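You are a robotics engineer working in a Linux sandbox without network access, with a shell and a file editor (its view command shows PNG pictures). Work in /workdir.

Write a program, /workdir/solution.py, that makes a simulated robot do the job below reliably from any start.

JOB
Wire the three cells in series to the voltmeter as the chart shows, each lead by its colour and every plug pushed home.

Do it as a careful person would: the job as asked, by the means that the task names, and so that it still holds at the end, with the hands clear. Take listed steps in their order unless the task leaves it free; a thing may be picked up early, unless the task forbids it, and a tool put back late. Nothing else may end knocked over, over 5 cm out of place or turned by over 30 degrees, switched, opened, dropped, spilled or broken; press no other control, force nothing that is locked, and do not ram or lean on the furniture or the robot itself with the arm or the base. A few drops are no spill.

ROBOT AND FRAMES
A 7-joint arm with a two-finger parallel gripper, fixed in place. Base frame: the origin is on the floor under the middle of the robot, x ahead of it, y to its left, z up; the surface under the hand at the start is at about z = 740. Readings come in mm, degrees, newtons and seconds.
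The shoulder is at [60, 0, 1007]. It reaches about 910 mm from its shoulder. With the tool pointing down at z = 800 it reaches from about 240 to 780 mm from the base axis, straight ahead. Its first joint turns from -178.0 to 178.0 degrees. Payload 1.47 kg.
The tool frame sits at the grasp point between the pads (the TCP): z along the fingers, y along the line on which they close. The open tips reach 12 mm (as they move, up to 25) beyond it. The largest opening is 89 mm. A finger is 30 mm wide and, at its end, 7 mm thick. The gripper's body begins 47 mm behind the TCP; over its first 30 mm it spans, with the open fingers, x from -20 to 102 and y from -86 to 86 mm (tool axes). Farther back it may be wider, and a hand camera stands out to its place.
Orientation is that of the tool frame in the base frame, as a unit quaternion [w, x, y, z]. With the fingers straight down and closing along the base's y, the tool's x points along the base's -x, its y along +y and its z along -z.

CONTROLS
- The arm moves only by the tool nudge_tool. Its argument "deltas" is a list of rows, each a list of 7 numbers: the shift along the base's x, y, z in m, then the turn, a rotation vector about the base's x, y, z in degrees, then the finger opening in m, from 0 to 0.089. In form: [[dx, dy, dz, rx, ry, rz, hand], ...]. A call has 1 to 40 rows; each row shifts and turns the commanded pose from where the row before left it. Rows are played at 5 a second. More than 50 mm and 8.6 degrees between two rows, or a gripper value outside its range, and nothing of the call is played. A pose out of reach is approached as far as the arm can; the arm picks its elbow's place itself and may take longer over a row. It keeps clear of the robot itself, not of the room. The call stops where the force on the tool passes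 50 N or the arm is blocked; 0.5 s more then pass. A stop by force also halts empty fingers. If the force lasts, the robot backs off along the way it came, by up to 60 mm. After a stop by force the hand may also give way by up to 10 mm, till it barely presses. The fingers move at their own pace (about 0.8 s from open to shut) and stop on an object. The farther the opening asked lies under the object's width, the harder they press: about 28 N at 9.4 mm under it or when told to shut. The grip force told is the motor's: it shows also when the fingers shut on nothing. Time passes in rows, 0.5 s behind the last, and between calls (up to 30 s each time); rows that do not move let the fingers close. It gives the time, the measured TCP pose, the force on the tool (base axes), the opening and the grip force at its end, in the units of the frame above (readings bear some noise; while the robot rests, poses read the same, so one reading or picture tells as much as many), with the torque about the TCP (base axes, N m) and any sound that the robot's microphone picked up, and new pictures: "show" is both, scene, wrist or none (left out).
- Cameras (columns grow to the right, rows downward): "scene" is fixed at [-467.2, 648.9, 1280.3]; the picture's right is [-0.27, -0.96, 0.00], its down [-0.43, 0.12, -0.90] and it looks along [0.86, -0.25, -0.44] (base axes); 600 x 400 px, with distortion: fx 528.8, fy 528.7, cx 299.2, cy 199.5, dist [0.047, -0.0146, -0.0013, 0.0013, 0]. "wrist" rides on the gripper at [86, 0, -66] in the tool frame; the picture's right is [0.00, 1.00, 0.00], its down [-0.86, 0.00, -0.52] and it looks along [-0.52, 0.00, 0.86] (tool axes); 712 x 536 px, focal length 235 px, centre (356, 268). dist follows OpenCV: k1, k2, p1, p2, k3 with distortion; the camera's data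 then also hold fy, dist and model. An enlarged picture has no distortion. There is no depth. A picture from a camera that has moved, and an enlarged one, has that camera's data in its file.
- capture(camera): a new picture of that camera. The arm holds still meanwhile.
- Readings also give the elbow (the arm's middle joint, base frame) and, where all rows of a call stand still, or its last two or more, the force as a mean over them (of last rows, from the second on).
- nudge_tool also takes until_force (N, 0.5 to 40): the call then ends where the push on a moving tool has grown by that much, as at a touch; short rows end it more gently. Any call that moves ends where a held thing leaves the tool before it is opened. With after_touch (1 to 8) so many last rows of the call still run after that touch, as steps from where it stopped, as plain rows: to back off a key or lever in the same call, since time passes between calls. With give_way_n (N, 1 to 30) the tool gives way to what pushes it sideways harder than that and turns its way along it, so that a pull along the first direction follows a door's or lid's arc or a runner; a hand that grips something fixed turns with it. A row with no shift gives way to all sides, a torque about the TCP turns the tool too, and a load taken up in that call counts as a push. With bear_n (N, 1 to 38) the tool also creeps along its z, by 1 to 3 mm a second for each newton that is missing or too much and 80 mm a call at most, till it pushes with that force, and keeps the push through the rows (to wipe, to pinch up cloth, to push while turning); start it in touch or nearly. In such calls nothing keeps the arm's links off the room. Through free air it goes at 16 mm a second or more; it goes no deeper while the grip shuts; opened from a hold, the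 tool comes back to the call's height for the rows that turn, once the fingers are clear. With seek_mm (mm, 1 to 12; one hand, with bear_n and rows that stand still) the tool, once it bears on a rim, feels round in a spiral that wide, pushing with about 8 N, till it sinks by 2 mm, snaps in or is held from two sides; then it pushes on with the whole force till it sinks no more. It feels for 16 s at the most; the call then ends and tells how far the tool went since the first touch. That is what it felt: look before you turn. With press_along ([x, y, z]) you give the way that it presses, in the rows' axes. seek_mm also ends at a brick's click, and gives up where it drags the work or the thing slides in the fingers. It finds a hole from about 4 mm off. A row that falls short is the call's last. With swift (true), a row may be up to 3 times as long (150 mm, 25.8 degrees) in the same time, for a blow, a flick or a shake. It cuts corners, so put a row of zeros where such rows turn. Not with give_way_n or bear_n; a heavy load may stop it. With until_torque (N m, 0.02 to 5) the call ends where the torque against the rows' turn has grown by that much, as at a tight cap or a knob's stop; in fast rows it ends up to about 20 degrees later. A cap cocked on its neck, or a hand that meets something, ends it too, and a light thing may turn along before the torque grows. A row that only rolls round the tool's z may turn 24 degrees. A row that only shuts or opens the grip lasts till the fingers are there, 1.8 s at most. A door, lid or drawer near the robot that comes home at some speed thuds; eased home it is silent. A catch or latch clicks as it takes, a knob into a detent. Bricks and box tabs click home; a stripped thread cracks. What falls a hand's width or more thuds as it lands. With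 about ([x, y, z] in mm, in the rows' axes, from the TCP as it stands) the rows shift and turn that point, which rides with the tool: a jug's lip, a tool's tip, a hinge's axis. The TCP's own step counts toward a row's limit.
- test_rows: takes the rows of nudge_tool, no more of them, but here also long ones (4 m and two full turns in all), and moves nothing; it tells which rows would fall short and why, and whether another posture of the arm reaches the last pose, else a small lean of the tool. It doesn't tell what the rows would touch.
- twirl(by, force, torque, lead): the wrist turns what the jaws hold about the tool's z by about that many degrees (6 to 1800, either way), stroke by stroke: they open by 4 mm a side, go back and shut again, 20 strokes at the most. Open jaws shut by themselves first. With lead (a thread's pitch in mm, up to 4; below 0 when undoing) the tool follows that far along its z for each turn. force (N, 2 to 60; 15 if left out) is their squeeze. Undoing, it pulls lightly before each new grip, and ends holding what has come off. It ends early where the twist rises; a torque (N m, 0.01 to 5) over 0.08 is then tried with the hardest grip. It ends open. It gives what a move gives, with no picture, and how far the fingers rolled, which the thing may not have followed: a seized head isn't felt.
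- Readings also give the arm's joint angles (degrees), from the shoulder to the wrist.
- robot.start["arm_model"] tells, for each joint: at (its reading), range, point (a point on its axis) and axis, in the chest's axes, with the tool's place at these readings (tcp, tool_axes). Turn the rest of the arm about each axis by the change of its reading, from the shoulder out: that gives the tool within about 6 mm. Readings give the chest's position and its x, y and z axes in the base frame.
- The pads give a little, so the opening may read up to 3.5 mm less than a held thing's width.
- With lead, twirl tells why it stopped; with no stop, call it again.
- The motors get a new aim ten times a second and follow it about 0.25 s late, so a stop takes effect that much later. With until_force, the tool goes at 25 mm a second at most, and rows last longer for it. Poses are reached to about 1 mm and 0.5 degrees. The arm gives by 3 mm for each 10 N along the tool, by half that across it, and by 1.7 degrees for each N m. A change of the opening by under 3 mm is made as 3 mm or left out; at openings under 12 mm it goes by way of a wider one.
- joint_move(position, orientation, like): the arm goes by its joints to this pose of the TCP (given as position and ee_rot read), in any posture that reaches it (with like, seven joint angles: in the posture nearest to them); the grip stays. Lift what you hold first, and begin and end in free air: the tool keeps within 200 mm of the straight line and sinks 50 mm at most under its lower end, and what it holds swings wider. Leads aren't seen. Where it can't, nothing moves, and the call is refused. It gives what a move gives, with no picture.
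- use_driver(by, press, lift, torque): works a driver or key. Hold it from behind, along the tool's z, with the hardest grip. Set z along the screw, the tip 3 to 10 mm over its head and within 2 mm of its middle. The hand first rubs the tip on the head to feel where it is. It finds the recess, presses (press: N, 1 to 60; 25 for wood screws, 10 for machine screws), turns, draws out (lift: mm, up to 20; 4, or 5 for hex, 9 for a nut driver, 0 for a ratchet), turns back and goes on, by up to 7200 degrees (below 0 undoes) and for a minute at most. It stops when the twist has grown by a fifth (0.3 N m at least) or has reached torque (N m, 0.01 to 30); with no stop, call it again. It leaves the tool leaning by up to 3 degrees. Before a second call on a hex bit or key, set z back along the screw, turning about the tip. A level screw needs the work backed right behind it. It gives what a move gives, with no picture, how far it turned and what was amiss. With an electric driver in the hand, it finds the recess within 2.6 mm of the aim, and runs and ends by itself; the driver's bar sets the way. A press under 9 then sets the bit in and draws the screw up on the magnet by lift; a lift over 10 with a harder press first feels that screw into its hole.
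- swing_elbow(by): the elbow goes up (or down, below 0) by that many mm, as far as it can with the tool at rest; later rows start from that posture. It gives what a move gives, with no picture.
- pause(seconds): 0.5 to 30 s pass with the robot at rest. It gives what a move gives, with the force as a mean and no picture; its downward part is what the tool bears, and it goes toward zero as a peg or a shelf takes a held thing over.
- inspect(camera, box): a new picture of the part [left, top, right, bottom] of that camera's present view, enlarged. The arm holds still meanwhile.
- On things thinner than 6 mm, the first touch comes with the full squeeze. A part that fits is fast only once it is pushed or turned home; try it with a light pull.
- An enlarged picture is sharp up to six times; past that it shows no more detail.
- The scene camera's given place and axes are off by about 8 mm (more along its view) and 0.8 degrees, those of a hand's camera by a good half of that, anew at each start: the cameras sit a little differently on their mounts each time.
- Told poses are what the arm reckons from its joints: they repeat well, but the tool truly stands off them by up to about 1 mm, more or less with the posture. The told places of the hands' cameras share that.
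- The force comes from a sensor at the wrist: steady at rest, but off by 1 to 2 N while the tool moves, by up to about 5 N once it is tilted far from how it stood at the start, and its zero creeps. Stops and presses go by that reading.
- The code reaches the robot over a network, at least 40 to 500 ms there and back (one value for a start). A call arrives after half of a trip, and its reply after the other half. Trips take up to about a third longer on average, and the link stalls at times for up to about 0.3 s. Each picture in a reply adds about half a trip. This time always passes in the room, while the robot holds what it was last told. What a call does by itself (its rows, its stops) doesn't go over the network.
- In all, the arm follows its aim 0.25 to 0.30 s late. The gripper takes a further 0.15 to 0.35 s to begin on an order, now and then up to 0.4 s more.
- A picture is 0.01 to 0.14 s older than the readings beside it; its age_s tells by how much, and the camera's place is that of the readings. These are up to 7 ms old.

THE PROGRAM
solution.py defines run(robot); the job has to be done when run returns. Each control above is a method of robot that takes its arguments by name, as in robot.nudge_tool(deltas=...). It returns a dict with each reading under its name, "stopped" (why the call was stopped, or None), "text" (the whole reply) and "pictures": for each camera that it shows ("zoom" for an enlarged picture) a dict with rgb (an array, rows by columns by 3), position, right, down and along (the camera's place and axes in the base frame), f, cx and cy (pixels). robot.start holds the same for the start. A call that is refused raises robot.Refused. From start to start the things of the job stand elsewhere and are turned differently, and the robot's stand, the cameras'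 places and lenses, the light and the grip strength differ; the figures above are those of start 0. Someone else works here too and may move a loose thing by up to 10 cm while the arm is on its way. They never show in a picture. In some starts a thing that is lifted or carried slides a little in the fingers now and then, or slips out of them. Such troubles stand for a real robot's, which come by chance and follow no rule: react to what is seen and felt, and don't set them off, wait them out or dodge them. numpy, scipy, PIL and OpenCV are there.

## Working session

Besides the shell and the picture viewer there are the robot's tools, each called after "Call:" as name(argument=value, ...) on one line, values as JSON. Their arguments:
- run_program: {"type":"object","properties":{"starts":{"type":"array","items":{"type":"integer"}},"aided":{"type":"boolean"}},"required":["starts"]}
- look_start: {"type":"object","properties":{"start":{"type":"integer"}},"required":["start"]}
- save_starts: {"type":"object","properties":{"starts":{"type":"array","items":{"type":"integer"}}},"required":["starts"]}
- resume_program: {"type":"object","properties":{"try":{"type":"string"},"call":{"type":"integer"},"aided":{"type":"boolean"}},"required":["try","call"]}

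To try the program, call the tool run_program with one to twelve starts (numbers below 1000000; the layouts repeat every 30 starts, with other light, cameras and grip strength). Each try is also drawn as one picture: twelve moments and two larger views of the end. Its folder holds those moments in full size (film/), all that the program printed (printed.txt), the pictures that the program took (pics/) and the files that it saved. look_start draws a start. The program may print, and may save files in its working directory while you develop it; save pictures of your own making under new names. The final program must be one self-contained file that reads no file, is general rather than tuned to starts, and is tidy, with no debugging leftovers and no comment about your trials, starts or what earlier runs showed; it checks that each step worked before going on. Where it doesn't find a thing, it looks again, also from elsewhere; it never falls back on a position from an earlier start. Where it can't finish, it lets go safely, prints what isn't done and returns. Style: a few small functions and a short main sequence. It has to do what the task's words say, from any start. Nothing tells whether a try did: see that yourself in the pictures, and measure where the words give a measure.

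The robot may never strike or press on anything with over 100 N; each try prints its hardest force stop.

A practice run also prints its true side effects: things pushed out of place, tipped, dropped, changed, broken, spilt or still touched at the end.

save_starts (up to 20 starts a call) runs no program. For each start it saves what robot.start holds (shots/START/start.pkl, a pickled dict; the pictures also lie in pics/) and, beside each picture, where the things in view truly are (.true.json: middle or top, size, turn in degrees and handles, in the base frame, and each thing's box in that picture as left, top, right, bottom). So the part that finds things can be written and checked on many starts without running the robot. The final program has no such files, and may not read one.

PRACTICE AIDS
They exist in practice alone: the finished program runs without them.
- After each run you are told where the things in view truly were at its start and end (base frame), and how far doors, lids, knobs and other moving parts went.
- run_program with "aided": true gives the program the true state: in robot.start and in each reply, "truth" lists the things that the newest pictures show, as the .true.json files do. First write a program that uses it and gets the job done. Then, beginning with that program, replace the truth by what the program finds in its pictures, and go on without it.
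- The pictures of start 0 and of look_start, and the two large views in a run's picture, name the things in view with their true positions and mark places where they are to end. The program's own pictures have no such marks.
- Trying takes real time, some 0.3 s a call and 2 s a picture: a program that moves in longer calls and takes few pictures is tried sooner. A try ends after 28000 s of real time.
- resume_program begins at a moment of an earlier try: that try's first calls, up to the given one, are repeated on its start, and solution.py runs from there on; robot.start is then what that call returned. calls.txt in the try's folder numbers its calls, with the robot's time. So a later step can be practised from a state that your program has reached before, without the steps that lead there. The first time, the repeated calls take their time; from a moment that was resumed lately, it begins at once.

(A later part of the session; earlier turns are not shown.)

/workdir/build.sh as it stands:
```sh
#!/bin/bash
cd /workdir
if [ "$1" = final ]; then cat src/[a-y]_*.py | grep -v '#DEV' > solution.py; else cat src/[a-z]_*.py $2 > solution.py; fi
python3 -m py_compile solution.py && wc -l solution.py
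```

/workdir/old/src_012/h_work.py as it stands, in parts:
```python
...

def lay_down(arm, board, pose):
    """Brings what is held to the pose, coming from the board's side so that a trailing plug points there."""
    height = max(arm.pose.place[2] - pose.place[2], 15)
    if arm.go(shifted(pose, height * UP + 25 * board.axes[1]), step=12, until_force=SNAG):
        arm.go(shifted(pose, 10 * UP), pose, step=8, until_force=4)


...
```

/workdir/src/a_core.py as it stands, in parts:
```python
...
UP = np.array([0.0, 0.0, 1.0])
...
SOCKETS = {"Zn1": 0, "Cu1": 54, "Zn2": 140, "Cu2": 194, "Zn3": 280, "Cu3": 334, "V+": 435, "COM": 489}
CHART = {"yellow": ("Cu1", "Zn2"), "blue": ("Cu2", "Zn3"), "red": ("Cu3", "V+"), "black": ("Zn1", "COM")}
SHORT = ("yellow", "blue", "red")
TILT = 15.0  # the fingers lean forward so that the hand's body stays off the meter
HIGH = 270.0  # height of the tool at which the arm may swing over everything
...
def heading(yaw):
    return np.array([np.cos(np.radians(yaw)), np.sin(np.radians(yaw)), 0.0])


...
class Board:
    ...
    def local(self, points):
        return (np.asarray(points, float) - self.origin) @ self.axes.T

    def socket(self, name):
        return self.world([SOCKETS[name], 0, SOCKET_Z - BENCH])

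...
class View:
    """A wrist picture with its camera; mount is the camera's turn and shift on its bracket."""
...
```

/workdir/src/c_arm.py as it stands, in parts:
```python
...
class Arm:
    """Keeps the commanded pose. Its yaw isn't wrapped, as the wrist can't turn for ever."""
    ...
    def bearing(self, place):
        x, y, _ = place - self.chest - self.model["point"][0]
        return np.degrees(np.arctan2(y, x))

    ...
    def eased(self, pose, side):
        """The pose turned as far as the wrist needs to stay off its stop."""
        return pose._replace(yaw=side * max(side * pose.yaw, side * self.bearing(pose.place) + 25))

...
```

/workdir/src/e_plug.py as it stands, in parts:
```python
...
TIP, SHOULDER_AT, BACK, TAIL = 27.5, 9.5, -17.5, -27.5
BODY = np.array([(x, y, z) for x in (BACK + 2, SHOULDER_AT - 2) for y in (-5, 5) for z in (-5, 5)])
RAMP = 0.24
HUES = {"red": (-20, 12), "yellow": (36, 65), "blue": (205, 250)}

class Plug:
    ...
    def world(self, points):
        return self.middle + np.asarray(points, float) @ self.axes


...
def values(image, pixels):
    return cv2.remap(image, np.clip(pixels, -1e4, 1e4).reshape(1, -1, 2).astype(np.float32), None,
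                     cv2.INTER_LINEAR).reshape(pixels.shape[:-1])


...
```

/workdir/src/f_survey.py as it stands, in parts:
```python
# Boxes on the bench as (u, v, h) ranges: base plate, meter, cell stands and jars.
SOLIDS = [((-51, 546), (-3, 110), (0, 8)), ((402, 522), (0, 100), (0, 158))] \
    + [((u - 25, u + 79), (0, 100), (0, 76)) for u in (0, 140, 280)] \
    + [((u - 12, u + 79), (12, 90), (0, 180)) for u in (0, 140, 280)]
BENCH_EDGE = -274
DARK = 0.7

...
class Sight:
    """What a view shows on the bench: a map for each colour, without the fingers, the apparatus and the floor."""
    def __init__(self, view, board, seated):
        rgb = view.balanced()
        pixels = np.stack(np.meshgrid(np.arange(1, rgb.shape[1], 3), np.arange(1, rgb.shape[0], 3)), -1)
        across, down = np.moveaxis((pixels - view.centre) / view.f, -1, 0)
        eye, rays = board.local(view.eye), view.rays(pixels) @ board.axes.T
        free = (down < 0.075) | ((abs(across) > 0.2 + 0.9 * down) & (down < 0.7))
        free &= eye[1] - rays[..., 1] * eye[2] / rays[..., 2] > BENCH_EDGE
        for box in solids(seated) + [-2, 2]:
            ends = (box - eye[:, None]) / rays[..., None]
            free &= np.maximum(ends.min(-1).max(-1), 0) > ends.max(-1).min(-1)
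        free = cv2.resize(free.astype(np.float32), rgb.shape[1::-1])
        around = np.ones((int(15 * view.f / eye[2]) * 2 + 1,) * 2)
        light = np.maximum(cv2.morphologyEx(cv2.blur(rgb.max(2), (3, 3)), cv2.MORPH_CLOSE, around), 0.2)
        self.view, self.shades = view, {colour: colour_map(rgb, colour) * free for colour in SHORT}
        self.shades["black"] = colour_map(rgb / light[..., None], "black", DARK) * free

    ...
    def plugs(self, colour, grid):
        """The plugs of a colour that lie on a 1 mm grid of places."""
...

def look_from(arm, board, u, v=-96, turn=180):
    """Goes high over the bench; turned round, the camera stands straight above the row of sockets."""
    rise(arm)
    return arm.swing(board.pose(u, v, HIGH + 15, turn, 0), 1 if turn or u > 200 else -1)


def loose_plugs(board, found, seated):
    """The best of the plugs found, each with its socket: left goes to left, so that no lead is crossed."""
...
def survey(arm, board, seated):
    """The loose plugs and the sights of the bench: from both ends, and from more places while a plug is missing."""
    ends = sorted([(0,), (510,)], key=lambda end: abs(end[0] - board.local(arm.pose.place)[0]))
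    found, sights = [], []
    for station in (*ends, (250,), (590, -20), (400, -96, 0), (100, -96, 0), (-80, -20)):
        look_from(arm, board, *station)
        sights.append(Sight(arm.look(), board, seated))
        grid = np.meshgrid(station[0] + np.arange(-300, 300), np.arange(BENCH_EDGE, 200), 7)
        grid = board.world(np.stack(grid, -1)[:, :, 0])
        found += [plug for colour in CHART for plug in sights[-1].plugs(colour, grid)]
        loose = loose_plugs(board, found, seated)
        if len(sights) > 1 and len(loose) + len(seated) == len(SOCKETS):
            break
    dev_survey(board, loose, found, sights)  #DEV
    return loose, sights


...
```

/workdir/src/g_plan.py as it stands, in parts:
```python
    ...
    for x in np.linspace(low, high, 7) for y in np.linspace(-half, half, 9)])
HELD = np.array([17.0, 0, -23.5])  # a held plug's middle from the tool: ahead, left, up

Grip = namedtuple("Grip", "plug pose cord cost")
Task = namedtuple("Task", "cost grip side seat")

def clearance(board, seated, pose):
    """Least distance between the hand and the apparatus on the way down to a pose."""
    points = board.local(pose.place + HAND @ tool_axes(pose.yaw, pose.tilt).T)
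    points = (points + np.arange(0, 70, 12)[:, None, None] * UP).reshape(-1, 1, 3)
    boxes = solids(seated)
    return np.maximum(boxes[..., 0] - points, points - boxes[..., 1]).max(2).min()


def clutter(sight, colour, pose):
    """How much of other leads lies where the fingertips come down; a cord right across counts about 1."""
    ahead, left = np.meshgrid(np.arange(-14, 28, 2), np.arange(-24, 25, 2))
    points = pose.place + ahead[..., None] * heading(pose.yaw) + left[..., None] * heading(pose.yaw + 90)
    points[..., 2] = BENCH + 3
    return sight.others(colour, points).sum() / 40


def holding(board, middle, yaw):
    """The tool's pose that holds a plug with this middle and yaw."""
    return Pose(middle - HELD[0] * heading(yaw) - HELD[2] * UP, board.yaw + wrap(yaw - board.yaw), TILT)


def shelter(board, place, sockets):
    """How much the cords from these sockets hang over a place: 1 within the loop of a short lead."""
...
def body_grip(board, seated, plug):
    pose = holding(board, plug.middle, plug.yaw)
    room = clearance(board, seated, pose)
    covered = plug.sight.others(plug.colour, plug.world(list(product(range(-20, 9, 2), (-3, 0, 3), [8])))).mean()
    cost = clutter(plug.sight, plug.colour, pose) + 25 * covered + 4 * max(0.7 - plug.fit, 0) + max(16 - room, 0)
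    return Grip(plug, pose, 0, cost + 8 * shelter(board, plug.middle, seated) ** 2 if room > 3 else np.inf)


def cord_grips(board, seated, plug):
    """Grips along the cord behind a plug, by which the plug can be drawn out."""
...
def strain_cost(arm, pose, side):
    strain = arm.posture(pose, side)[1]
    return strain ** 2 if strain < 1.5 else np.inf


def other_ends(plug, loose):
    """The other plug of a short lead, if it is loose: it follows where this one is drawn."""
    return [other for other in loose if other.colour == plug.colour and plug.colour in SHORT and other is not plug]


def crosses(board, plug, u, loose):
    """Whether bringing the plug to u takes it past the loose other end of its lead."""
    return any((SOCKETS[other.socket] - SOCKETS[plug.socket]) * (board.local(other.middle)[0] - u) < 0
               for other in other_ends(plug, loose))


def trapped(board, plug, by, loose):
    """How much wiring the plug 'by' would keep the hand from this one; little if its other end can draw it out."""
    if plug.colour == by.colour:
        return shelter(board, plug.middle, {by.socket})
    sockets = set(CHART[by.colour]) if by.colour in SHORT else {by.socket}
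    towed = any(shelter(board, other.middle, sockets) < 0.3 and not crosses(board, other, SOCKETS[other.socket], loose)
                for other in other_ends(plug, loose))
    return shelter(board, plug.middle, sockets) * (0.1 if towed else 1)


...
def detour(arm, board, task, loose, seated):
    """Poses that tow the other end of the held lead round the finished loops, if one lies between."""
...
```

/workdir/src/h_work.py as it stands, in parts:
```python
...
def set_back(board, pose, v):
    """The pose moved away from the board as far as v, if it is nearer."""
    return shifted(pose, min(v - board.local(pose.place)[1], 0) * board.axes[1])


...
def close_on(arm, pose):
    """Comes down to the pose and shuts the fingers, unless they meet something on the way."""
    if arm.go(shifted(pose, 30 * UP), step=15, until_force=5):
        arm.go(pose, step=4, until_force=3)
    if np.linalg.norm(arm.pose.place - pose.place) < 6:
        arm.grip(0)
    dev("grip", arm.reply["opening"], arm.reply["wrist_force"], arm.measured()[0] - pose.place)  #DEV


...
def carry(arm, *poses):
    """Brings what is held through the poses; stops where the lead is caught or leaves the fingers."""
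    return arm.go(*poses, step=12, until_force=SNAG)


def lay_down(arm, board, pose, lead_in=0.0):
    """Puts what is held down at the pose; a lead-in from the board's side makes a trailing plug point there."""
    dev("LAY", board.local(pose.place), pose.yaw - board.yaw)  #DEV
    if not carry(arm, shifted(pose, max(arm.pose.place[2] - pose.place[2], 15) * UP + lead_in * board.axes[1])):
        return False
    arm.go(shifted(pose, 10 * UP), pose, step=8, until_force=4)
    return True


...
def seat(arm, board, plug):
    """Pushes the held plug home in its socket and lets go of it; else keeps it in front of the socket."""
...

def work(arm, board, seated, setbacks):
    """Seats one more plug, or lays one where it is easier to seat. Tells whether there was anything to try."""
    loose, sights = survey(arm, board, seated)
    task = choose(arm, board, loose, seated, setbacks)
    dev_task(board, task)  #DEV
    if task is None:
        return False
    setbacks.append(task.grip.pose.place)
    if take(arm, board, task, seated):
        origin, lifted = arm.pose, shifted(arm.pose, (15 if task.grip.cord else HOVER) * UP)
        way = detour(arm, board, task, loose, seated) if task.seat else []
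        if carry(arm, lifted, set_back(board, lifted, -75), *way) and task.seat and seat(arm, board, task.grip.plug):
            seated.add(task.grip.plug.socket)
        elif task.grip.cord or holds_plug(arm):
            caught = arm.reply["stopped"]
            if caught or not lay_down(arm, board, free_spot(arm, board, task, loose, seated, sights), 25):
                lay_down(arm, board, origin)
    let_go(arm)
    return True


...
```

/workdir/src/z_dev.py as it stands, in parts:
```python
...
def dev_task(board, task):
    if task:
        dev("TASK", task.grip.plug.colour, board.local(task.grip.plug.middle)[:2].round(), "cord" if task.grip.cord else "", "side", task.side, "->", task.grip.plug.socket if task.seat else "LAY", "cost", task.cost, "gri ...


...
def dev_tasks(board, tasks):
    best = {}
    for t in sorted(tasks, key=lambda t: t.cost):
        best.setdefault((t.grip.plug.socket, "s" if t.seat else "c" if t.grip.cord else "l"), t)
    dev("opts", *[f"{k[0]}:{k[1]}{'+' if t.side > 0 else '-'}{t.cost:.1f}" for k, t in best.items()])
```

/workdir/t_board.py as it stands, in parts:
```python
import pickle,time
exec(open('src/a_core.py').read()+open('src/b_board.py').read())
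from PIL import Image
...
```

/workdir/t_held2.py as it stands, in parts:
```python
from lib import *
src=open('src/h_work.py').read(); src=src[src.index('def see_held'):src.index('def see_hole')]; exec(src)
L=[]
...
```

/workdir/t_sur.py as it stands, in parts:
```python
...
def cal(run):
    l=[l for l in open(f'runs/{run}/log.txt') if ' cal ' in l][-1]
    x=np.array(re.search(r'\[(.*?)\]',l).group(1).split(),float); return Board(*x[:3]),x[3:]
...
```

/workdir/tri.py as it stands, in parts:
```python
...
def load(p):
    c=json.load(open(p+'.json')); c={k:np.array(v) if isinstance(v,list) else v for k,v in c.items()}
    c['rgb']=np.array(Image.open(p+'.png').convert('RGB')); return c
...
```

View /workdir/v/a.png

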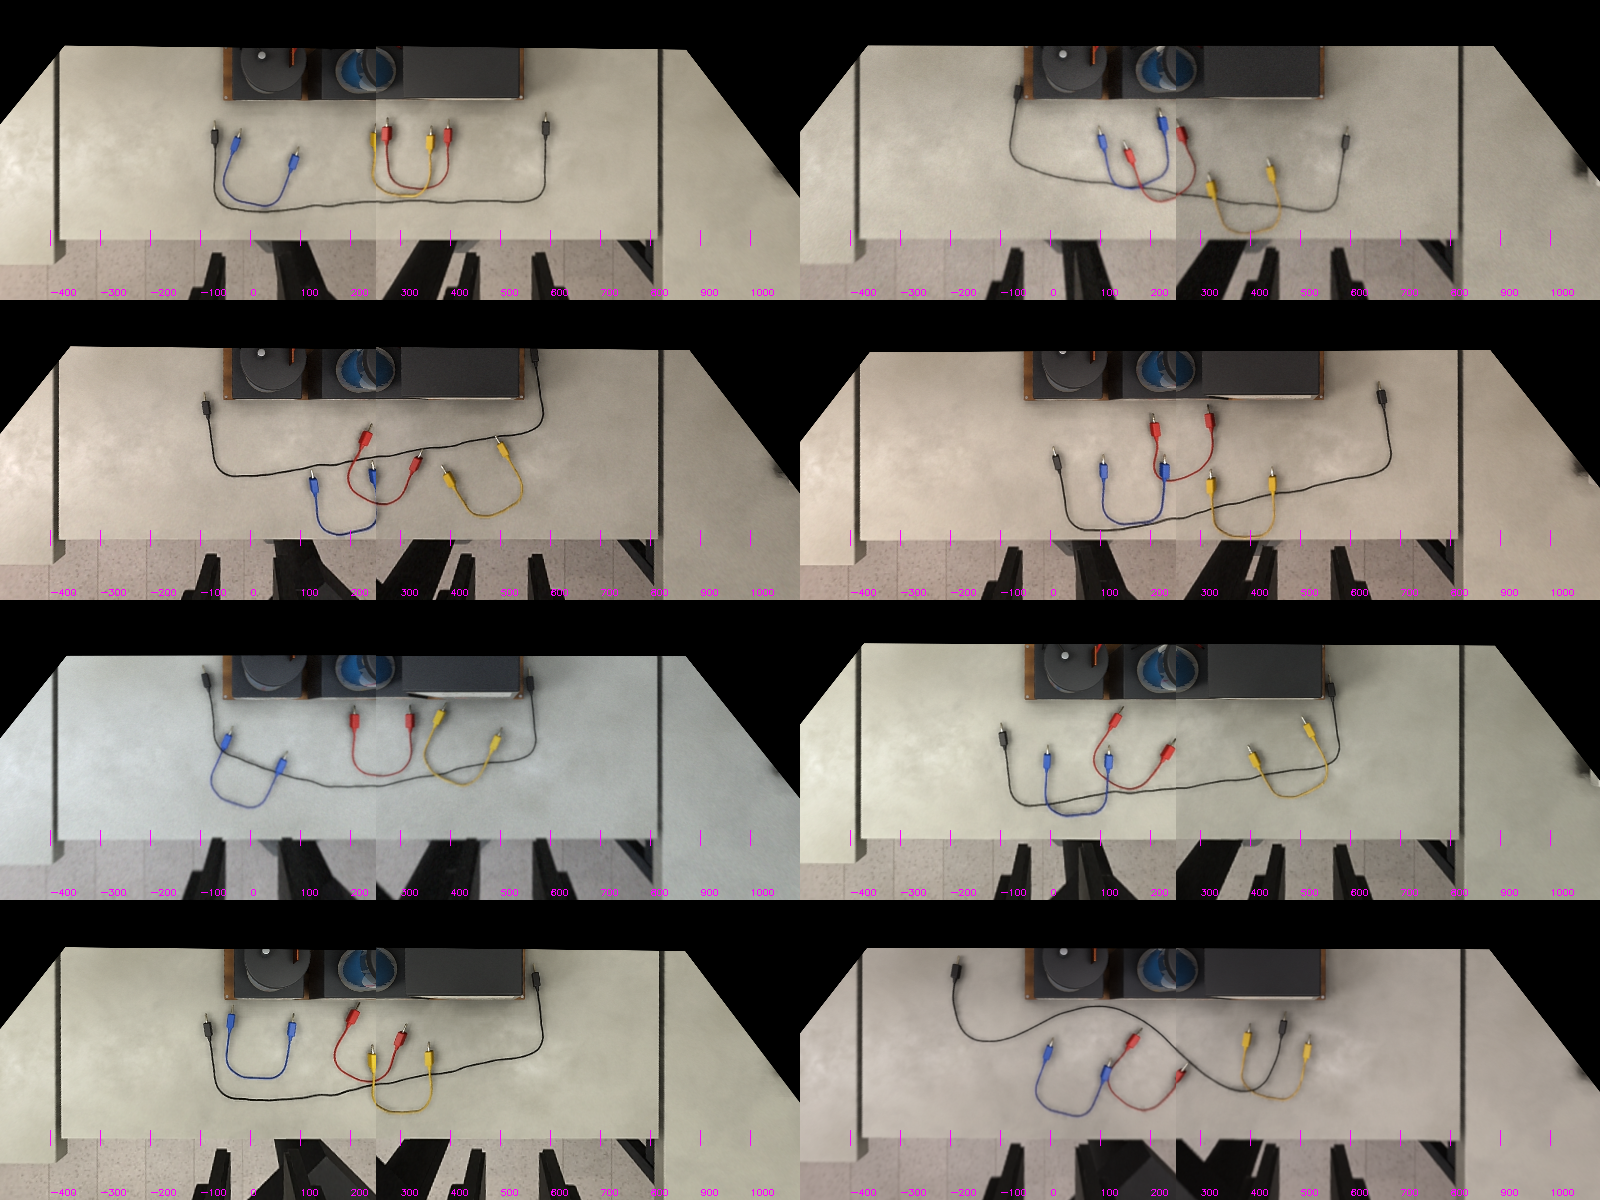

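```bash
cd /workdir && cp -r src old/src_014 && python3 - <<'E'
def sub(p,*pairs):
    s=open(p).read()
    for a,b in zip(pairs[::2],pairs[1::2]):
        assert a in s,(p,a)
        s=s.replace(a,b)
    open(p,'w').write(s)
sub('src/a_core.py','''CHART = {"yellow": ("Cu1", "Zn2"), "blue": ("Cu2", "Zn3"), "red": ("Cu3", "V+"), "black": ("Zn1", "COM")}
SHORT = ("yellow", "blue", "red")
''','''# The chart's leads in the order of work: the short ones from right to left, then the long one round them all.
CHART = {"red": ("Cu3", "V+"), "blue": ("Cu2", "Zn3"), "yellow": ("Cu1", "Zn2"), "black": ("Zn1", "COM")}
SHORT = ("red", "blue", "yellow")
''')
sub('src/e_plug.py',"RAMP = 0.24\n","","/ RAMP","/ 0.2")
sub('src/f_survey.py',"BENCH_EDGE = -274\nDARK = 0.7","BENCH_EDGE, BENCH_ENDS = -274, (-375, 810)",'"black", DARK)','"black", 0.7)',
"((-51, 546), (-3, 110), (0, 8))","((-51, 546), (-3, 200), (0, 8))",
'''def look_from(arm, board, u, v=-96, turn=180):''','''def look_from(arm, board, u, v=-96, turn=180, tilt=0):''',
"HIGH + 15, turn, 0)","HIGH + 15, turn, tilt)",
'''while a plug is missing."""''','''while a plug is in doubt."""''',
'''(*ends, (250,), (590, -20), (400, -96, 0), (100, -96, 0), (-80, -20)):''','''(*ends, (600, -60, 180, -20), (250,), (-100, -60, 180, -20), (400, -96, 0), (100, -96, 0)):''',
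'''        grid = np.meshgrid(station[0] + np.arange(-300, 300), np.arange(BENCH_EDGE, 200), 7)
        grid = board.world(np.stack(grid, -1)[:, :, 0])
''','''        across = np.arange(*np.clip([station[0] - 300, station[0] + 300], *BENCH_ENDS))
        grid = board.world(np.stack(np.meshgrid(across, np.arange(BENCH_EDGE, 170), 7), -1)[:, :, 0])
''',
"len(loose) + len(seated) == len(SOCKETS):","sum(plug.fit > 0.52 for plug in loose) + len(seated) == len(SOCKETS):")
s=open('src/g_plan.py').read()
s=s[:s.index("def trapped(")]
s=s.replace('''Task = namedtuple("Task", "cost grip side seat")''','''Task = namedtuple("Task", "cost grip side aim")  # aim: "seat" it, "turn" it for a new grip, or "clear" it away''')
s=s.replace('''HELD = np.array([17.0, 0, -23.5])  # a held plug's middle from the tool: ahead, left, up
''','''HELD = np.array([17.0, 0, -23.5])  # a held plug's middle from the tool: ahead, left, up
SPAN = 220.0  # from the bend behind one plug of a short lead to the other plug, pulled straight
''')
s+='''def towed(place, to, length):
    """Where a thing ends up that is drawn by a cord of that length."""
    away = (place - to) * [1, 1, 0]
    return place - away * max(1 - length / np.linalg.norm(away), 0)


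def trailing(other, pose):
    """Where the other end of a short lead ends up when its plug is held at the pose."""
    return towed(other.middle, pose.place - 43 * heading(pose.yaw), SPAN)


def earlier(colour):
    """The pairs of sockets that are wired before this lead."""
    return [set(CHART[other]) for other in list(CHART)[:list(CHART).index(colour)]]


def passed(board, plug, since, to, loose):
    """How many loose plugs of other short leads lie between two values of u."""
    return sum((since - board.local(other.middle)[0]) * (to - board.local(other.middle)[0]) < 0
               for other in loose if other.colour != plug.colour and other.colour in SHORT)


def home(board, socket):
    return holding(board, board.socket(socket) - SHOULDER_AT * board.axes[1], board.yaw)


def tasks_for(arm, board, plug, loose, seated, tried):
    """The ways to get on with a plug. Leads go in turn, but one that lies where an earlier one will hang goes first."""
    def taking(grip, side):
        again = sum(np.linalg.norm(old.pose.place - grip.pose.place) < 20 for old in tried)
        return grip.cost + 2.5 * again + strain_cost(arm, grip.pose, side)

    ends, u = other_ends(plug, loose), board.local(plug.middle)[0]
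    waiting = [sockets for sockets in earlier(plug.colour) if sockets - seated]
    blocks = any(shelter(board, end.middle, sockets) > 0.3 for end in (plug, *ends) for sockets in waiting)
    blocks &= sum(old.plug.colour == plug.colour for old in tried) < 3
    turn = -6 if blocks else 12 * len(waiting)
    grip = body_grip(board, seated, plug)
    take = {side: taking(grip, side) for side in (-1, 1)}
    bring = {side: strain_cost(arm, home(board, plug.socket), side) for side in (-1, 1)}
    trouble = 4 * crosses(board, plug, SOCKETS[plug.socket], loose)
    trouble += sum(8 * shelter(board, end.middle, {plug.socket}) for end in ends)
    if blocks and ends:
        trouble = 2 * passed(board, plug, u, 1e3 * (u - board.local(ends[0].middle)[0]), loose)
    by_cord = cord_grips(board, seated, plug) if min(take.values()) > 2 else []
    for side in (-1, 1):
        if blocks and ends:
            yield Task(turn + trouble + take[side], grip, side, "clear")
        else:
            yield Task(turn + trouble + take[side] + min(bring[side], 2), grip, side, "seat" if bring[side] < 2 else "turn")
        yield from (Task(turn + trouble + 5 + taking(other, side), other, side, "clear") for other in by_cord)


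def choose(arm, board, loose, seated, tried):
    """The best next task, or None."""
    tasks = [task for plug in loose for task in tasks_for(arm, board, plug, loose, seated, tried)]
    dev_tasks(board, tasks)  #DEV
    return min((task for task in tasks if np.isfinite(task.cost)), key=lambda task: task.cost, default=None)


def towing(arm, board, task, loose, seated):
    """Poses that tow the far end of the held lead up to its own socket, in front of any finished loop."""
    to = SOCKETS[task.grip.plug.socket]
    for other in other_ends(task.grip.plug, loose):
        since = board.local(other.middle)[0]
        looped = any(shelter(board, board.world([u, -100, 0]), seated) > 0.5 for u in np.linspace(since, to, 12))
        lane = board.local(arm.pose.place)[0], to + 70 * np.sign(to - since)
        way = [arm.eased(board.pose(u, -205 if looped else -135, 88, 0, 5), task.side) for u in lane]
        if task.aim != "clear" and abs(to - since) > 150 and shelter(board, way[1].place, seated) < 0.5:
            other.middle = trailing(other, way[1])
            return way if looped else way[1:]
    return []


def free_spot(arm, board, task, loose, seated, sights):
    """The tool's pose that lays the held plug where it is easy to take again and in no other lead's way."""
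    plug, cord = task.grip.plug, task.grip.cord
    hung = seated.union(*earlier(plug.colour)) - set(CHART[plug.colour])

    def lay(u, v):
        middle = board.world([u, v, 7])
        if cord:
            pose = task.grip.pose._replace(place=board.world([u, v - 50, 29]))
            middle = towed(plug.middle, pose.place, cord)
            again = holding(board, middle, np.degrees(np.arctan2(*(middle - pose.place)[1::-1])))
        else:
            yaw = board.yaw if task.aim == "clear" else arm.bearing(middle) + 8 * task.side
            pose = again = holding(board, middle, yaw)
        cost = min(strain_cost(arm, pose, task.side), 20) + max(20 - clearance(board, seated, again), 0)
        cost += max(clutter(sight, plug.colour, again) for sight in sights) + 3 * crosses(board, plug, u, loose)
        cost += sum(6 * shelter(board, end, hung) for end in (middle, *(trailing(o, pose) for o in other_ends(plug, loose))))
        cost += sum(3 * (np.linalg.norm(other.middle - middle) < (30 if other is plug else 50)) for other in loose)
        cost += 2 * passed(board, plug, board.local(arm.pose.place)[0], u, loose)
        cost += np.linalg.norm(pose.place - arm.pose.place) / 400 + abs(u - SOCKETS[plug.socket]) / 600
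        for name in seated & set(CHART[plug.colour]) if plug.colour in SHORT else []:
            cost += max(np.linalg.norm(pose.place - board.socket(name)) + 0.7 * cord - 215, 0)
            cost += 3 * ((u - SOCKETS[name]) * (SOCKETS[plug.socket] - SOCKETS[name]) < 0)
        return cost, pose

    return min((lay(u, v) for u in range(-160, 750, 20) for v in (-90, -140, -190)), key=lambda spot: spot[0])[1]
'''
open('src/g_plan.py','w').write(s)
sub('src/h_work.py','''def lay_down(arm, board, pose, lead_in=0.0):
    """Puts what is held down at the pose; a lead-in from the board's side makes a trailing plug point there."""''','''def lay_down(arm, board, pose):
    """Puts what is held down at the pose and tells whether it got there."""''',
" * UP + lead_in * board.axes[1])"," * UP)",
"setbacks.append(task.grip.pose.place)","tried.append(task.grip)","setbacks","tried",
'''        way = detour(arm, board, task, loose, seated) if task.seat else []
        if carry(arm, lifted, set_back(board, lifted, -75), *way) and task.seat and seat(arm, board, task.grip.plug):
''','''        brought = carry(arm, lifted, set_back(board, lifted, -75), *towing(arm, board, task, loose, seated))
        if brought and task.aim == "seat" and seat(arm, board, task.grip.plug):
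''',"sights), 25):","sights)):","pose.place) < 6:","pose.place) < 5:")
sub('src/z_dev.py','task.grip.plug.socket if task.seat else "LAY"','task.grip.plug.socket, task.aim','"s" if t.seat else "c" if t.grip.cord else "l"','"k" if t.grip.cord else t.aim[0]')
E
cat > t_plan.py <<'E'
from t_sur import *
import os
class R: pass
for run in sorted(glob.glob('runs/01[34]*')):
    run=os.path.basename(run); st=int(run.split('start')[1]); b,m=cal(run)
    r=R(); r.start=pickle.load(open(f'shots/{st}/start.pkl','rb')); a=Arm(r); found=[];sights=[]
    for f in sorted(glob.glob(f'runs/{run}/pics/*_wrist.png'))[6:8]:
        v=View(load(f[:-4]),m); s=Sight(v,b,set()); u=int(b.local(v.eye)[0]); sights.append(s)
        grid=b.world(np.stack(np.meshgrid(np.arange(u-300,u+300),np.arange(BENCH_EDGE,170),7),-1)[:,:,0])
        found+=[p for c in CHART for p in s.plugs(c,grid)]
    loose=loose_plugs(b,found,set()); t=time.time(); task=choose(a,b,loose,set(),[]); t1=time.time()
    a.pose=task.grip.pose; p=free_spot(a,b,task,loose,set(),sights)
    print(run,len(loose),task.grip.plug.socket,task.aim,task.side,task.grip.cord,round(task.cost,1),b.local(task.grip.plug.middle).round(),'->',b.local(p.place).round(),[b.local(trailing(o,p)).round() for o in other_ends(task.grip.plug,loose)],round(t1-t,1),round(time.time()-t1,1))
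E
python3 t_plan.py
```

```text
013_start0 8 V+ seat 1 0 1.0 [386. -49.   7.] -> [ 419. -107.   30.] [array([267., -27.,   7.])] 0.2 0.8
013_start1 8 Zn2 clear 1 0 -2.2 [363. -78.   7.] -> [ 680. -207.   30.] [array([ 476., -167.,    7.])] 0.3 1.2
013_start14 8 Zn2 clear 1 0 -4.8 [360. -58.   7.] -> [ 640. -207.   30.] [array([ 435., -171.,    7.])] 0.4 1.1
013_start3 8 Zn2 clear 1 0 -5.6 [502. -93.   7.] -> [ 660. -207.   30.] [array([ 454., -173.,    7.])] 0.4 1.2
013_start4 8 Zn2 clear 1 0 -4.8 [ 445. -159.    7.] -> [ 560. -207.   30.] [array([ 353., -174.,    7.])] 0.3 1.1
013_start8 8 Zn2 clear 1 0 -4.5 [465. -71.   7.] -> [ 700. -107.   30.] [array([ 481., -134.,    7.])] 0.2 1.2
014_start1 8 Zn2 clear 1 0 -2.2 [362. -78.   7.] -> [ 680. -207.   30.] [array([ 476., -167.,    7.])] 0.3 1.1
014_start14 8 Zn2 clear 1 0 -4.9 [356. -56.   7.] -> [ 640. -207.   30.] [array([ 435., -171.,    7.])] 0.4 1.1
014_start2 8 Zn2 clear 1 0 -5.5 [ 442. -139.    7.] -> [ 480. -157.   30.] [array([ 326., -169.,    7.])] 0.3 1.0
014_start23 8 Zn2 clear 1 0 -5.6 [ 360. -109.    7.] -> [ 600. -207.   30.] [array([ 394., -172.,    7.])] 0.4 1.1
014_start25 8 Zn2 clear 1 0 -4.2 [ 438. -123.    7.] -> [ 400. -207.   30.] [array([ 332., -183.,    7.])] 0.3 1.1
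014_start27 8 COM seat 1 0 -5.9 [467. -48.   7.] -> [ 475. -156.   30.] [] 0.2 0.8
014_start3 8 Zn2 clear 1 0 -5.7 [503. -92.   7.] -> [ 660. -207.   30.] [array([ 454., -172.,    7.])] 0.4 1.1
014_start4 8 Zn2 clear 1 0 -4.9 [ 446. -159.    7.] -> [ 560. -207.   30.] [array([ 354., -173.,    7.])] 0.2 1.1
014_start5 8 Zn2 clear -1 0 -5.7 [492. -78.   7.] -> [ 420. -207.   30.] [array([383., -33.,   7.])] 0.4 1.2
014_start6 8 Zn2 clear 1 0 -5.9 [516. -54.   7.] -> [ 700. -107.   30.] [array([ 482., -122.,    7.])] 0.4 1.1
```

```bash
cd /workdir && cat > ed.py <<'E'
def sub(p,*pairs):
    s=open(p).read()
    for a,b in zip(pairs[::2],pairs[1::2]):
        assert a in s,(p,a)
        s=s.replace(a,b)
    open(p,'w').write(s)
E
python3 - <<'E'
from ed import sub
sub('src/g_plan.py','''def earlier(colour):
    """The pairs of sockets that are wired before this lead."""
    return [set(CHART[other]) for other in list(CHART)[:list(CHART).index(colour)]]
''','''def waiting(colour, seated):
    """The pairs of sockets that are still to be wired before this lead."""
    return [set(CHART[other]) for other in list(CHART)[:list(CHART).index(colour)] if set(CHART[other]) - seated]


def in_the_way(board, colour, place, seated):
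    """How much a plug of that colour at the place would hinder the leads that come before it, from 0 to 1."""
    return shelter(board, place + 100 * board.axes[1], set().union(*waiting(colour, seated)))
''','''    waiting = [sockets for sockets in earlier(plug.colour) if sockets - seated]
    blocks = any(shelter(board, end.middle, sockets) > 0.3 for end in (plug, *ends) for sockets in waiting)
''','''    blocks = any(in_the_way(board, plug.colour, end.middle, seated) > 0.3 for end in (plug, *ends))
''',"12 * len(waiting)","12 * len(waiting(plug.colour, seated))",
'''    hung = seated.union(*earlier(plug.colour)) - set(CHART[plug.colour])
''','',
'''        else:
            yaw = board.yaw if task.aim == "clear" else arm.bearing(middle) + 8 * task.side
            pose = again = holding(board, middle, yaw)
''','''        elif task.aim == "clear":
            pose = again = arm.eased(holding(board, middle, board.yaw), task.side)
        else:
            pose = again = holding(board, middle, arm.bearing(middle) + 8 * task.side)
''','''        cost += sum(6 * shelter(board, end, hung) for end in (middle, *(trailing(o, pose) for o in other_ends(plug, loose))))
''','''        for end in (middle, *(trailing(other, pose) for other in other_ends(plug, loose))):
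            cost += 6 * shelter(board, end, seated) + 6 * in_the_way(board, plug.colour, end, seated)
''')
E
python3 t_plan.py
```

```text
013_start0 8 Zn2 clear 1 0 -4.1 [ 433. -193.    7.] -> [ 700. -157.   30.] [array([ 481., -184.,    7.])] 0.2 0.9
013_start1 8 Zn2 clear 1 0 -2.2 [363. -78.   7.] -> [ 680. -207.   30.] [array([ 476., -167.,    7.])] 0.3 0.7
013_start14 8 Zn2 clear 1 0 -4.8 [360. -58.   7.] -> [ 700. -107.   30.] [array([ 481., -125.,    7.])] 0.4 0.8
013_start3 8 Zn2 clear 1 0 -5.6 [502. -93.   7.] -> [ 700. -107.   30.] [array([ 480., -151.,    7.])] 0.4 0.8
013_start4 8 Zn2 clear 1 0 -4.8 [ 445. -159.    7.] -> [ 700. -157.   30.] [array([ 481., -179.,    7.])] 0.3 0.8
013_start8 8 Zn2 clear 1 0 -4.5 [465. -71.   7.] -> [ 700. -107.   30.] [array([ 481., -134.,    7.])] 0.2 0.8
014_start1 8 Zn2 clear 1 0 -2.2 [362. -78.   7.] -> [ 680. -207.   30.] [array([ 476., -167.,    7.])] 0.3 0.8
014_start14 8 Zn2 clear 1 0 -4.9 [356. -56.   7.] -> [ 700. -107.   30.] [array([ 481., -125.,    7.])] 0.4 0.8
014_start2 8 Zn2 clear 1 0 -5.5 [ 442. -139.    7.] -> [ 700. -157.   30.] [array([ 481., -182.,    7.])] 0.3 0.8
014_start23 8 Zn2 clear 1 0 -5.6 [ 360. -109.    7.] -> [ 700. -107.   30.] [array([ 481., -133.,    7.])] 0.4 0.8
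014_start25 8 Zn2 clear 1 0 -4.2 [ 438. -123.    7.] -> [ 700. -107.   30.] [array([ 481., -170.,    7.])] 0.3 0.8
014_start27 8 COM seat 1 0 -5.9 [467. -48.   7.] -> [ 475. -156.   30.] [] 0.2 0.9
014_start3 8 Zn2 clear 1 0 -5.7 [503. -92.   7.] -> [ 700. -107.   30.] [array([ 480., -151.,    7.])] 0.4 0.8
014_start4 8 Zn2 clear 1 0 -4.9 [ 446. -159.    7.] -> [ 700. -157.   30.] [array([ 481., -178.,    7.])] 0.2 0.8
014_start5 8 Zn2 clear -1 0 -5.7 [492. -78.   7.] -> [ 700. -207.   30.] [array([479., -96.,   7.])] 0.5 0.8
014_start6 8 Zn2 clear 1 0 -5.9 [516. -54.   7.] -> [ 700. -107.   30.] [array([ 482., -122.,    7.])] 0.4 0.8
```

```bash
cd /workdir && ./build.sh dev
```

```text
1066 solution.py
```

Call:
run_program(starts=[1,3,6,14,27,5,19,22], aided=true)

```text
start 1: the program ran to its end; ended at 680 s after 283 calls; force stops 0; side effects: none; picture: runs/015_start1/film.png
truly, at the start (base frame, mm): yellow test lead middle [453.0, 289.0, 744.0]; yellow banana plug middle [472.0, 388.0, 747.0], turned -46.0 degrees; yellow banana plug middle [552.0, 301.0, 747.0], turned -47.0 degrees; blue test lead middle [228.0, 487.0, 743.0]; blue banana plug middle [273.0, 575.0, 747.0], turned -65.0 degrees; blue banana plug middle [328.0, 470.0, 747.0], turned -64.0 degrees; red test lead middle [485.0, 274.0, 743.0]; red banana plug middle [503.0, 373.0, 747.0], turned -47.0 degrees; red banana plug middle [585.0, 286.0, 747.0], turned -46.0 degrees; black test lead middle [398.0, 297.0, 742.0]; black banana plug middle [253.0, 615.0, 747.0], turned -44.0 degrees; black banana plug middle [730.0, 161.0, 747.0], turned -46.0 degrees
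truly, at the end (base frame, mm): yellow test lead middle [352.0, 483.0, 769.0]; yellow banana plug middle [380.0, 568.0, 786.0], turned -45.0 degrees; yellow banana plug middle [441.0, 507.0, 786.0], turned -45.0 degrees; blue test lead middle [452.0, 381.0, 773.0]; blue banana plug middle [479.0, 469.0, 786.0], turned -45.0 degrees; blue banana plug middle [540.0, 408.0, 786.0], turned -45.0 degrees; red test lead middle [555.0, 278.0, 773.0]; red banana plug middle [578.0, 370.0, 786.0], turned -45.0 degrees; red banana plug middle [649.0, 299.0, 786.0], turned -45.0 degrees; black test lead middle [375.0, 295.0, 748.0]; black banana plug middle [342.0, 606.0, 786.0], turned -45.0 degrees; black banana plug middle [688.0, 261.0, 786.0], turned -45.0 degrees; wiring chart middle [719.0, 570.0, 873.0], turned -42.0 degrees
rounds 12 0.0 -0.2 0.0 0.0 0.0 0.0 0.0 -0.2
All eight plugs are home.

start 3: the program ran to its end; ended at 836 s after 333 calls; force stops 0; side effects: none; picture: runs/015_start3/film.png
truly, at the start (base frame, mm): yellow test lead middle [524.0, 95.0, 743.0]; yellow banana plug middle [488.0, 189.0, 747.0], turned -16.0 degrees; yellow banana plug middle [604.0, 157.0, 747.0], turned -16.0 degrees; blue test lead middle [286.0, 275.0, 744.0]; blue banana plug middle [286.0, 375.0, 747.0], turned -37.0 degrees; blue banana plug middle [382.0, 303.0, 747.0], turned -37.0 degrees; red test lead middle [369.0, 282.0, 743.0]; red banana plug middle [424.0, 367.0, 747.0], turned -69.0 degrees; red banana plug middle [466.0, 254.0, 747.0], turned -70.0 degrees; black test lead middle [433.0, 328.0, 742.0]; black banana plug middle [244.0, 631.0, 747.0], turned -36.0 degrees
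truly, at the end (base frame, mm): yellow test lead middle [318.0, 443.0, 773.0]; yellow banana plug middle [344.0, 532.0, 786.0], turned -45.0 degrees; yellow banana plug middle [406.0, 472.0, 786.0], turned -45.0 degrees; blue test lead middle [419.0, 350.0, 764.0]; blue banana plug middle [444.0, 434.0, 786.0], turned 135.0 degrees; blue banana plug middle [504.0, 373.0, 786.0], turned 135.0 degrees; red test lead middle [518.0, 249.0, 769.0]; red banana plug middle [543.0, 335.0, 786.0], turned -45.0 degrees; red banana plug middle [614.0, 263.0, 786.0], turned -45.0 degrees; black test lead middle [401.0, 300.0, 751.0]; black banana plug middle [306.0, 571.0, 786.0], turned -45.0 degrees; black banana plug middle [652.0, 225.0, 786.0], turned -45.0 degrees
rounds 16 1.0 -0.5 0.0 0.0 0.2 0.2 0.0 -0.2
All eight plugs are home.

start 6: the program ran to its end; ended at 992 s after 429 calls; force stops 0; side effects: none; picture: runs/015_start6/film.png
truly, at the start (base frame, mm): yellow test lead middle [591.0, 80.0, 744.0]; yellow banana plug middle [557.0, 174.0, 747.0], turned -19.0 degrees; yellow banana plug middle [673.0, 140.0, 747.0], turned -17.0 degrees; blue test lead middle [244.0, 369.0, 746.0]; blue banana plug middle [262.0, 467.0, 747.0], turned -48.0 degrees; blue banana plug middle [346.0, 381.0, 747.0], turned -48.0 degrees; red test lead middle [349.0, 350.0, 743.0]; red banana plug middle [413.0, 427.0, 747.0], turned -76.0 degrees; red banana plug middle [442.0, 310.0, 747.0], turned -76.0 degrees; black test lead middle [417.0, 256.0, 742.0]; black banana plug middle [231.0, 559.0, 747.0], turned -36.0 degrees; black banana plug middle [760.0, 164.0, 747.0], turned -37.0 degrees
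truly, at the end (base frame, mm): yellow test lead middle [353.0, 410.0, 773.0]; yellow banana plug middle [380.0, 497.0, 786.0], turned -45.0 degrees; yellow banana plug middle [441.0, 437.0, 786.0], turned -45.0 degrees; blue test lead middle [450.0, 313.0, 783.0]; blue banana plug middle [479.0, 398.0, 786.0], turned -99.0 degrees; blue banana plug middle [540.0, 338.0, 786.0], turned -45.0 degrees; red test lead middle [552.0, 211.0, 775.0]; red banana plug middle [578.0, 300.0, 786.0], turned -46.0 degrees; red banana plug middle [649.0, 228.0, 786.0], turned -45.0 degrees; black test lead middle [381.0, 249.0, 747.0]; black banana plug middle [342.0, 536.0, 786.0], turned -45.0 degrees; black banana plug middle [604.0, 113.0, 747.0], turned -28.0 degrees
rounds 20 0.0 0.0 0.0 0.0 0.0 -0.2 -0.5
rounds 20 0.2 0.0 0.0 0.0 0.0 -0.2 -0.2
rounds 20 0.0 -0.2 0.0 0.0 0.0 -0.2 -0.2
Not done: no plug is home in COM.

start 14: the program ran to its end; ended at 688 s after 294 calls; force stops 0; side effects: none; picture: runs/015_start14/film.png
truly, at the start (base frame, mm): yellow test lead middle [472.0, 275.0, 744.0]; yellow banana plug middle [453.0, 374.0, 747.0], turned -26.0 degrees; yellow banana plug middle [561.0, 321.0, 747.0], turned -26.0 degrees; blue test lead middle [237.0, 457.0, 743.0]; blue banana plug middle [261.0, 555.0, 747.0], turned -50.0 degrees; blue banana plug middle [338.0, 463.0, 747.0], turned -50.0 degrees; red test lead middle [429.0, 360.0, 743.0]; red banana plug middle [442.0, 460.0, 747.0], turned -44.0 degrees; red banana plug middle [528.0, 376.0, 747.0], turned -44.0 degrees; black test lead middle [421.0, 369.0, 744.0]; black banana plug middle [339.0, 714.0, 747.0], turned -48.0 degrees; black banana plug middle [782.0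, 225.0, 747.0], turned -48.0 degrees
truly, at the end (base frame, mm): yellow test lead middle [362.0, 537.0, 779.0]; yellow banana plug middle [380.0, 568.0, 786.0], turned 135.0 degrees; yellow banana plug middle [441.0, 507.0, 786.0], turned -45.0 degrees; blue test lead middle [452.0, 381.0, 773.0]; blue banana plug middle [479.0, 469.0, 786.0], turned -45.0 degrees; blue banana plug middle [540.0, 408.0, 786.0], turned -45.0 degrees; red test lead middle [556.0, 287.0, 762.0]; red banana plug middle [578.0, 370.0, 786.0], turned -45.0 degrees; red banana plug middle [649.0, 299.0, 786.0], turned -45.0 degrees; black test lead middle [358.0, 298.0, 746.0]; black banana plug middle [342.0, 606.0, 786.0], turned -45.0 degrees; black banana plug middle [688.0, 260.0, 786.0], turned -45.0 degrees
rounds 15 0.2 0.0 0.0 0.0 0.5 0.0 0.8 1.0
All eight plugs are home.

start 27: the program ran to its end; ended at 623 s after 274 calls; force stops 1, the hardest at 50 N; side effects: none; picture: runs/015_start27/film.png
truly, at the start (base frame, mm): yellow test lead middle [437.0, 153.0, 743.0]; yellow banana plug middle [470.0, 248.0, 747.0], turned -56.0 degrees; yellow banana plug middle [538.0, 149.0, 747.0], turned -56.0 degrees; blue test lead middle [122.0, 422.0, 743.0]; blue banana plug middle [169.0, 511.0, 747.0], turned -64.0 degrees; blue banana plug middle [221.0, 403.0, 747.0], turned -64.0 degrees; red test lead middle [233.0, 336.0, 743.0]; red banana plug middle [303.0, 409.0, 747.0], turned -80.0 degrees; red banana plug middle [323.0, 290.0, 747.0], turned -80.0 degrees; black test lead middle [278.0, 432.0, 743.0]; black banana plug middle [152.0, 752.0, 747.0], turned -54.0 degrees; black banana plug middle [536.0, 215.0, 747.0], turned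 -54.0 degrees
truly, at the end (base frame, mm): yellow test lead middle [246.0, 445.0, 773.0]; yellow banana plug middle [274.0, 533.0, 786.0], turned -45.0 degrees; yellow banana plug middle [335.0, 472.0, 786.0], turned -45.0 degrees; blue test lead middle [346.0, 346.0, 773.0]; blue banana plug middle [373.0, 434.0, 786.0], turned -45.0 degrees; blue banana plug middle [434.0, 373.0, 786.0], turned -45.0 degrees; red test lead middle [451.0, 241.0, 773.0]; red banana plug middle [472.0, 335.0, 786.0], turned -45.0 degrees; red banana plug middle [543.0, 263.0, 786.0], turned -45.0 degrees; black test lead middle [322.0, 357.0, 751.0]; black banana plug middle [236.0, 571.0, 786.0], turned -45.0 degrees; black banana plug middle [581.0, 225.0, 786.0], turned -45.0 degrees
rounds 10 0.0 -0.2 -0.2 0.0 0.0 -0.2 0.0 0.0
All eight plugs are home.

start 5: the program ran to its end; ended at 1025 s after 434 calls; force stops 1, the hardest at 50 N; side effects: none; picture: runs/015_start5/film.png
truly, at the start (base frame, mm): yellow test lead middle [510.0, 271.0, 745.0]; yellow banana plug middle [564.0, 355.0, 747.0], turned -71.0 degrees; yellow banana plug middle [607.0, 243.0, 747.0], turned -69.0 degrees; blue test lead middle [174.0, 541.0, 743.0]; blue banana plug middle [229.0, 625.0, 747.0], turned -68.0 degrees; blue banana plug middle [270.0, 516.0, 747.0], turned -69.0 degrees; red test lead middle [417.0, 378.0, 743.0]; red banana plug middle [432.0, 477.0, 747.0], turned -45.0 degrees; red banana plug middle [517.0, 392.0, 747.0], turned -45.0 degrees; black test lead middle [406.0, 389.0, 744.0]; black banana plug middle [282.0, 739.0, 747.0], turned -32.0 degrees; black banana plug middle [734.0, 278.0, 747.0], turned -39.0 degrees
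truly, at the end (base frame, mm): yellow test lead middle [314.0, 520.0, 768.0]; yellow banana plug middle [345.0, 603.0, 786.0], turned -45.0 degrees; yellow banana plug middle [405.0, 543.0, 786.0], turned -45.0 degrees; blue test lead middle [423.0, 410.0, 772.0]; blue banana plug middle [442.0, 503.0, 786.0], turned -45.0 degrees; blue banana plug middle [505.0, 444.0, 786.0], turned -45.0 degrees; red test lead middle [522.0, 312.0, 773.0]; red banana plug middle [543.0, 405.0, 786.0], turned -45.0 degrees; red banana plug middle [614.0, 334.0, 786.0], turned -45.0 degrees; black test lead middle [446.0, 381.0, 754.0]; black banana plug middle [272.0, 646.0, 747.0], turned 0.0 degrees; black banana plug middle [652.0, 296.0, 786.0], turned -45.0 degrees; wiring chart middle [643.0, 621.0, 873.0], turned -44.0 degrees
rounds 20 0.5 3.5 0.8 0.0 0.0 -0.5 -0.5
rounds 20 0.9 2.6 0.6 0.1 -0.1 -0.1 -0.4
rounds 20 0.5 2.8 0.5 0.0 0.0 -0.2 -0.5
Not done: no plug is home in Zn1, Cu2.

start 19: the program ran to its end; ended at 819 s after 343 calls; force stops 0; side effects: none; picture: runs/015_start19/film.png
truly, at the start (base frame, mm): yellow test lead middle [462.0, 235.0, 743.0]; yellow banana plug middle [489.0, 332.0, 747.0], turned -52.0 degrees; yellow banana plug middle [563.0, 237.0, 747.0], turned -52.0 degrees; blue test lead middle [251.0, 369.0, 744.0]; blue banana plug middle [265.0, 469.0, 747.0], turned -42.0 degrees; blue banana plug middle [349.0, 386.0, 747.0], turned -42.0 degrees; red test lead middle [354.0, 262.0, 743.0]; red banana plug middle [402.0, 344.0, 747.0], turned -71.0 degrees; red banana plug middle [457.0, 237.0, 747.0], turned -70.0 degrees; black test lead middle [380.0, 216.0, 743.0]; black banana plug middle [245.0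, 543.0, 747.0], turned -43.0 degrees; black banana plug middle [714.0, 78.0, 747.0], turned -46.0 degrees
truly, at the end (base frame, mm): yellow test lead middle [272.0, 392.0, 765.0]; yellow banana plug middle [380.0, 497.0, 786.0], turned -45.0 degrees; yellow banana plug middle [183.0, 281.0, 721.0], turned 161.0 degrees; blue test lead middle [452.0, 316.0, 763.0]; blue banana plug middle [479.0, 398.0, 786.0], turned -45.0 degrees; blue banana plug middle [540.0, 338.0, 786.0], turned -45.0 degrees; red test lead middle [556.0, 207.0, 773.0]; red banana plug middle [578.0, 299.0, 786.0], turned -45.0 degrees; red banana plug middle [649.0, 228.0, 786.0], turned -45.0 degrees; black test lead middle [434.0, 234.0, 750.0]; black banana plug middle [342.0, 536.0, 786.0], turned -45.0 degrees; black banana plug middle [688.0, 190.0, 786.0], turned -45.0 degrees; wiring chart middle [730.0, 500.0, 873.0], turned -39.0 degrees
rounds 11 0.2 0.0 0.2 0.0 0.0 0.0 0.0
rounds 11 0.2 0.0 -0.2 0.2 0.0 0.0 0.0
rounds 11 0.2 0.0 0.2 0.0 -0.2 -0.2 -0.2
Not done: no plug is home in Zn2.

start 22: the program ran to its end; ended at 593 s after 240 calls; force stops 0; side effects: none; picture: runs/015_start22/film.png
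truly, at the start (base frame, mm): yellow test lead middle [396.0, 143.0, 744.0]; yellow banana plug middle [396.0, 244.0, 747.0], turned -36.0 degrees; yellow banana plug middle [493.0, 173.0, 747.0], turned -37.0 degrees; blue test lead middle [182.0, 286.0, 743.0]; blue banana plug middle [224.0, 376.0, 747.0], turned -62.0 degrees; blue banana plug middle [282.0, 272.0, 747.0], turned -61.0 degrees; red test lead middle [313.0, 289.0, 745.0]; red banana plug middle [300.0, 385.0, 747.0], turned -31.0 degrees; red banana plug middle [402.0, 324.0, 747.0], turned -31.0 degrees; black test lead middle [337.0, 290.0, 742.0]; black banana plug middle [227.0, 628.0, 747.0], turned -50.0 degrees; black banana plug middle [650.0, 122.0, 747.0], turned -50.0 degrees; wiring chart middle [634.0, 545.0, 873.0], turned -45.0 degrees
truly, at the end (base frame, mm): yellow test lead middle [317.0, 374.0, 773.0]; yellow banana plug middle [345.0, 462.0, 786.0], turned -45.0 degrees; yellow banana plug middle [405.0, 401.0, 786.0], turned -45.0 degrees; blue test lead middle [482.0, 303.0, 815.0]; blue banana plug middle [444.0, 363.0, 786.0], turned -45.0 degrees; blue banana plug middle [504.0, 302.0, 786.0], turned 135.0 degrees; red test lead middle [527.0, 172.0, 775.0]; red banana plug middle [543.0, 264.0, 786.0], turned -45.0 degrees; red banana plug middle [614.0, 193.0, 786.0], turned -45.0 degrees; black test lead middle [364.0, 249.0, 751.0]; black banana plug middle [306.0, 500.0, 786.0], turned -45.0 degrees; black banana plug middle [652.0, 154.0, 786.0], turned -45.0 degrees
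rounds 9 0.8 0.5 0.5 0.5 -0.2 -0.2 -0.5 -0.5
All eight plugs are home.
```

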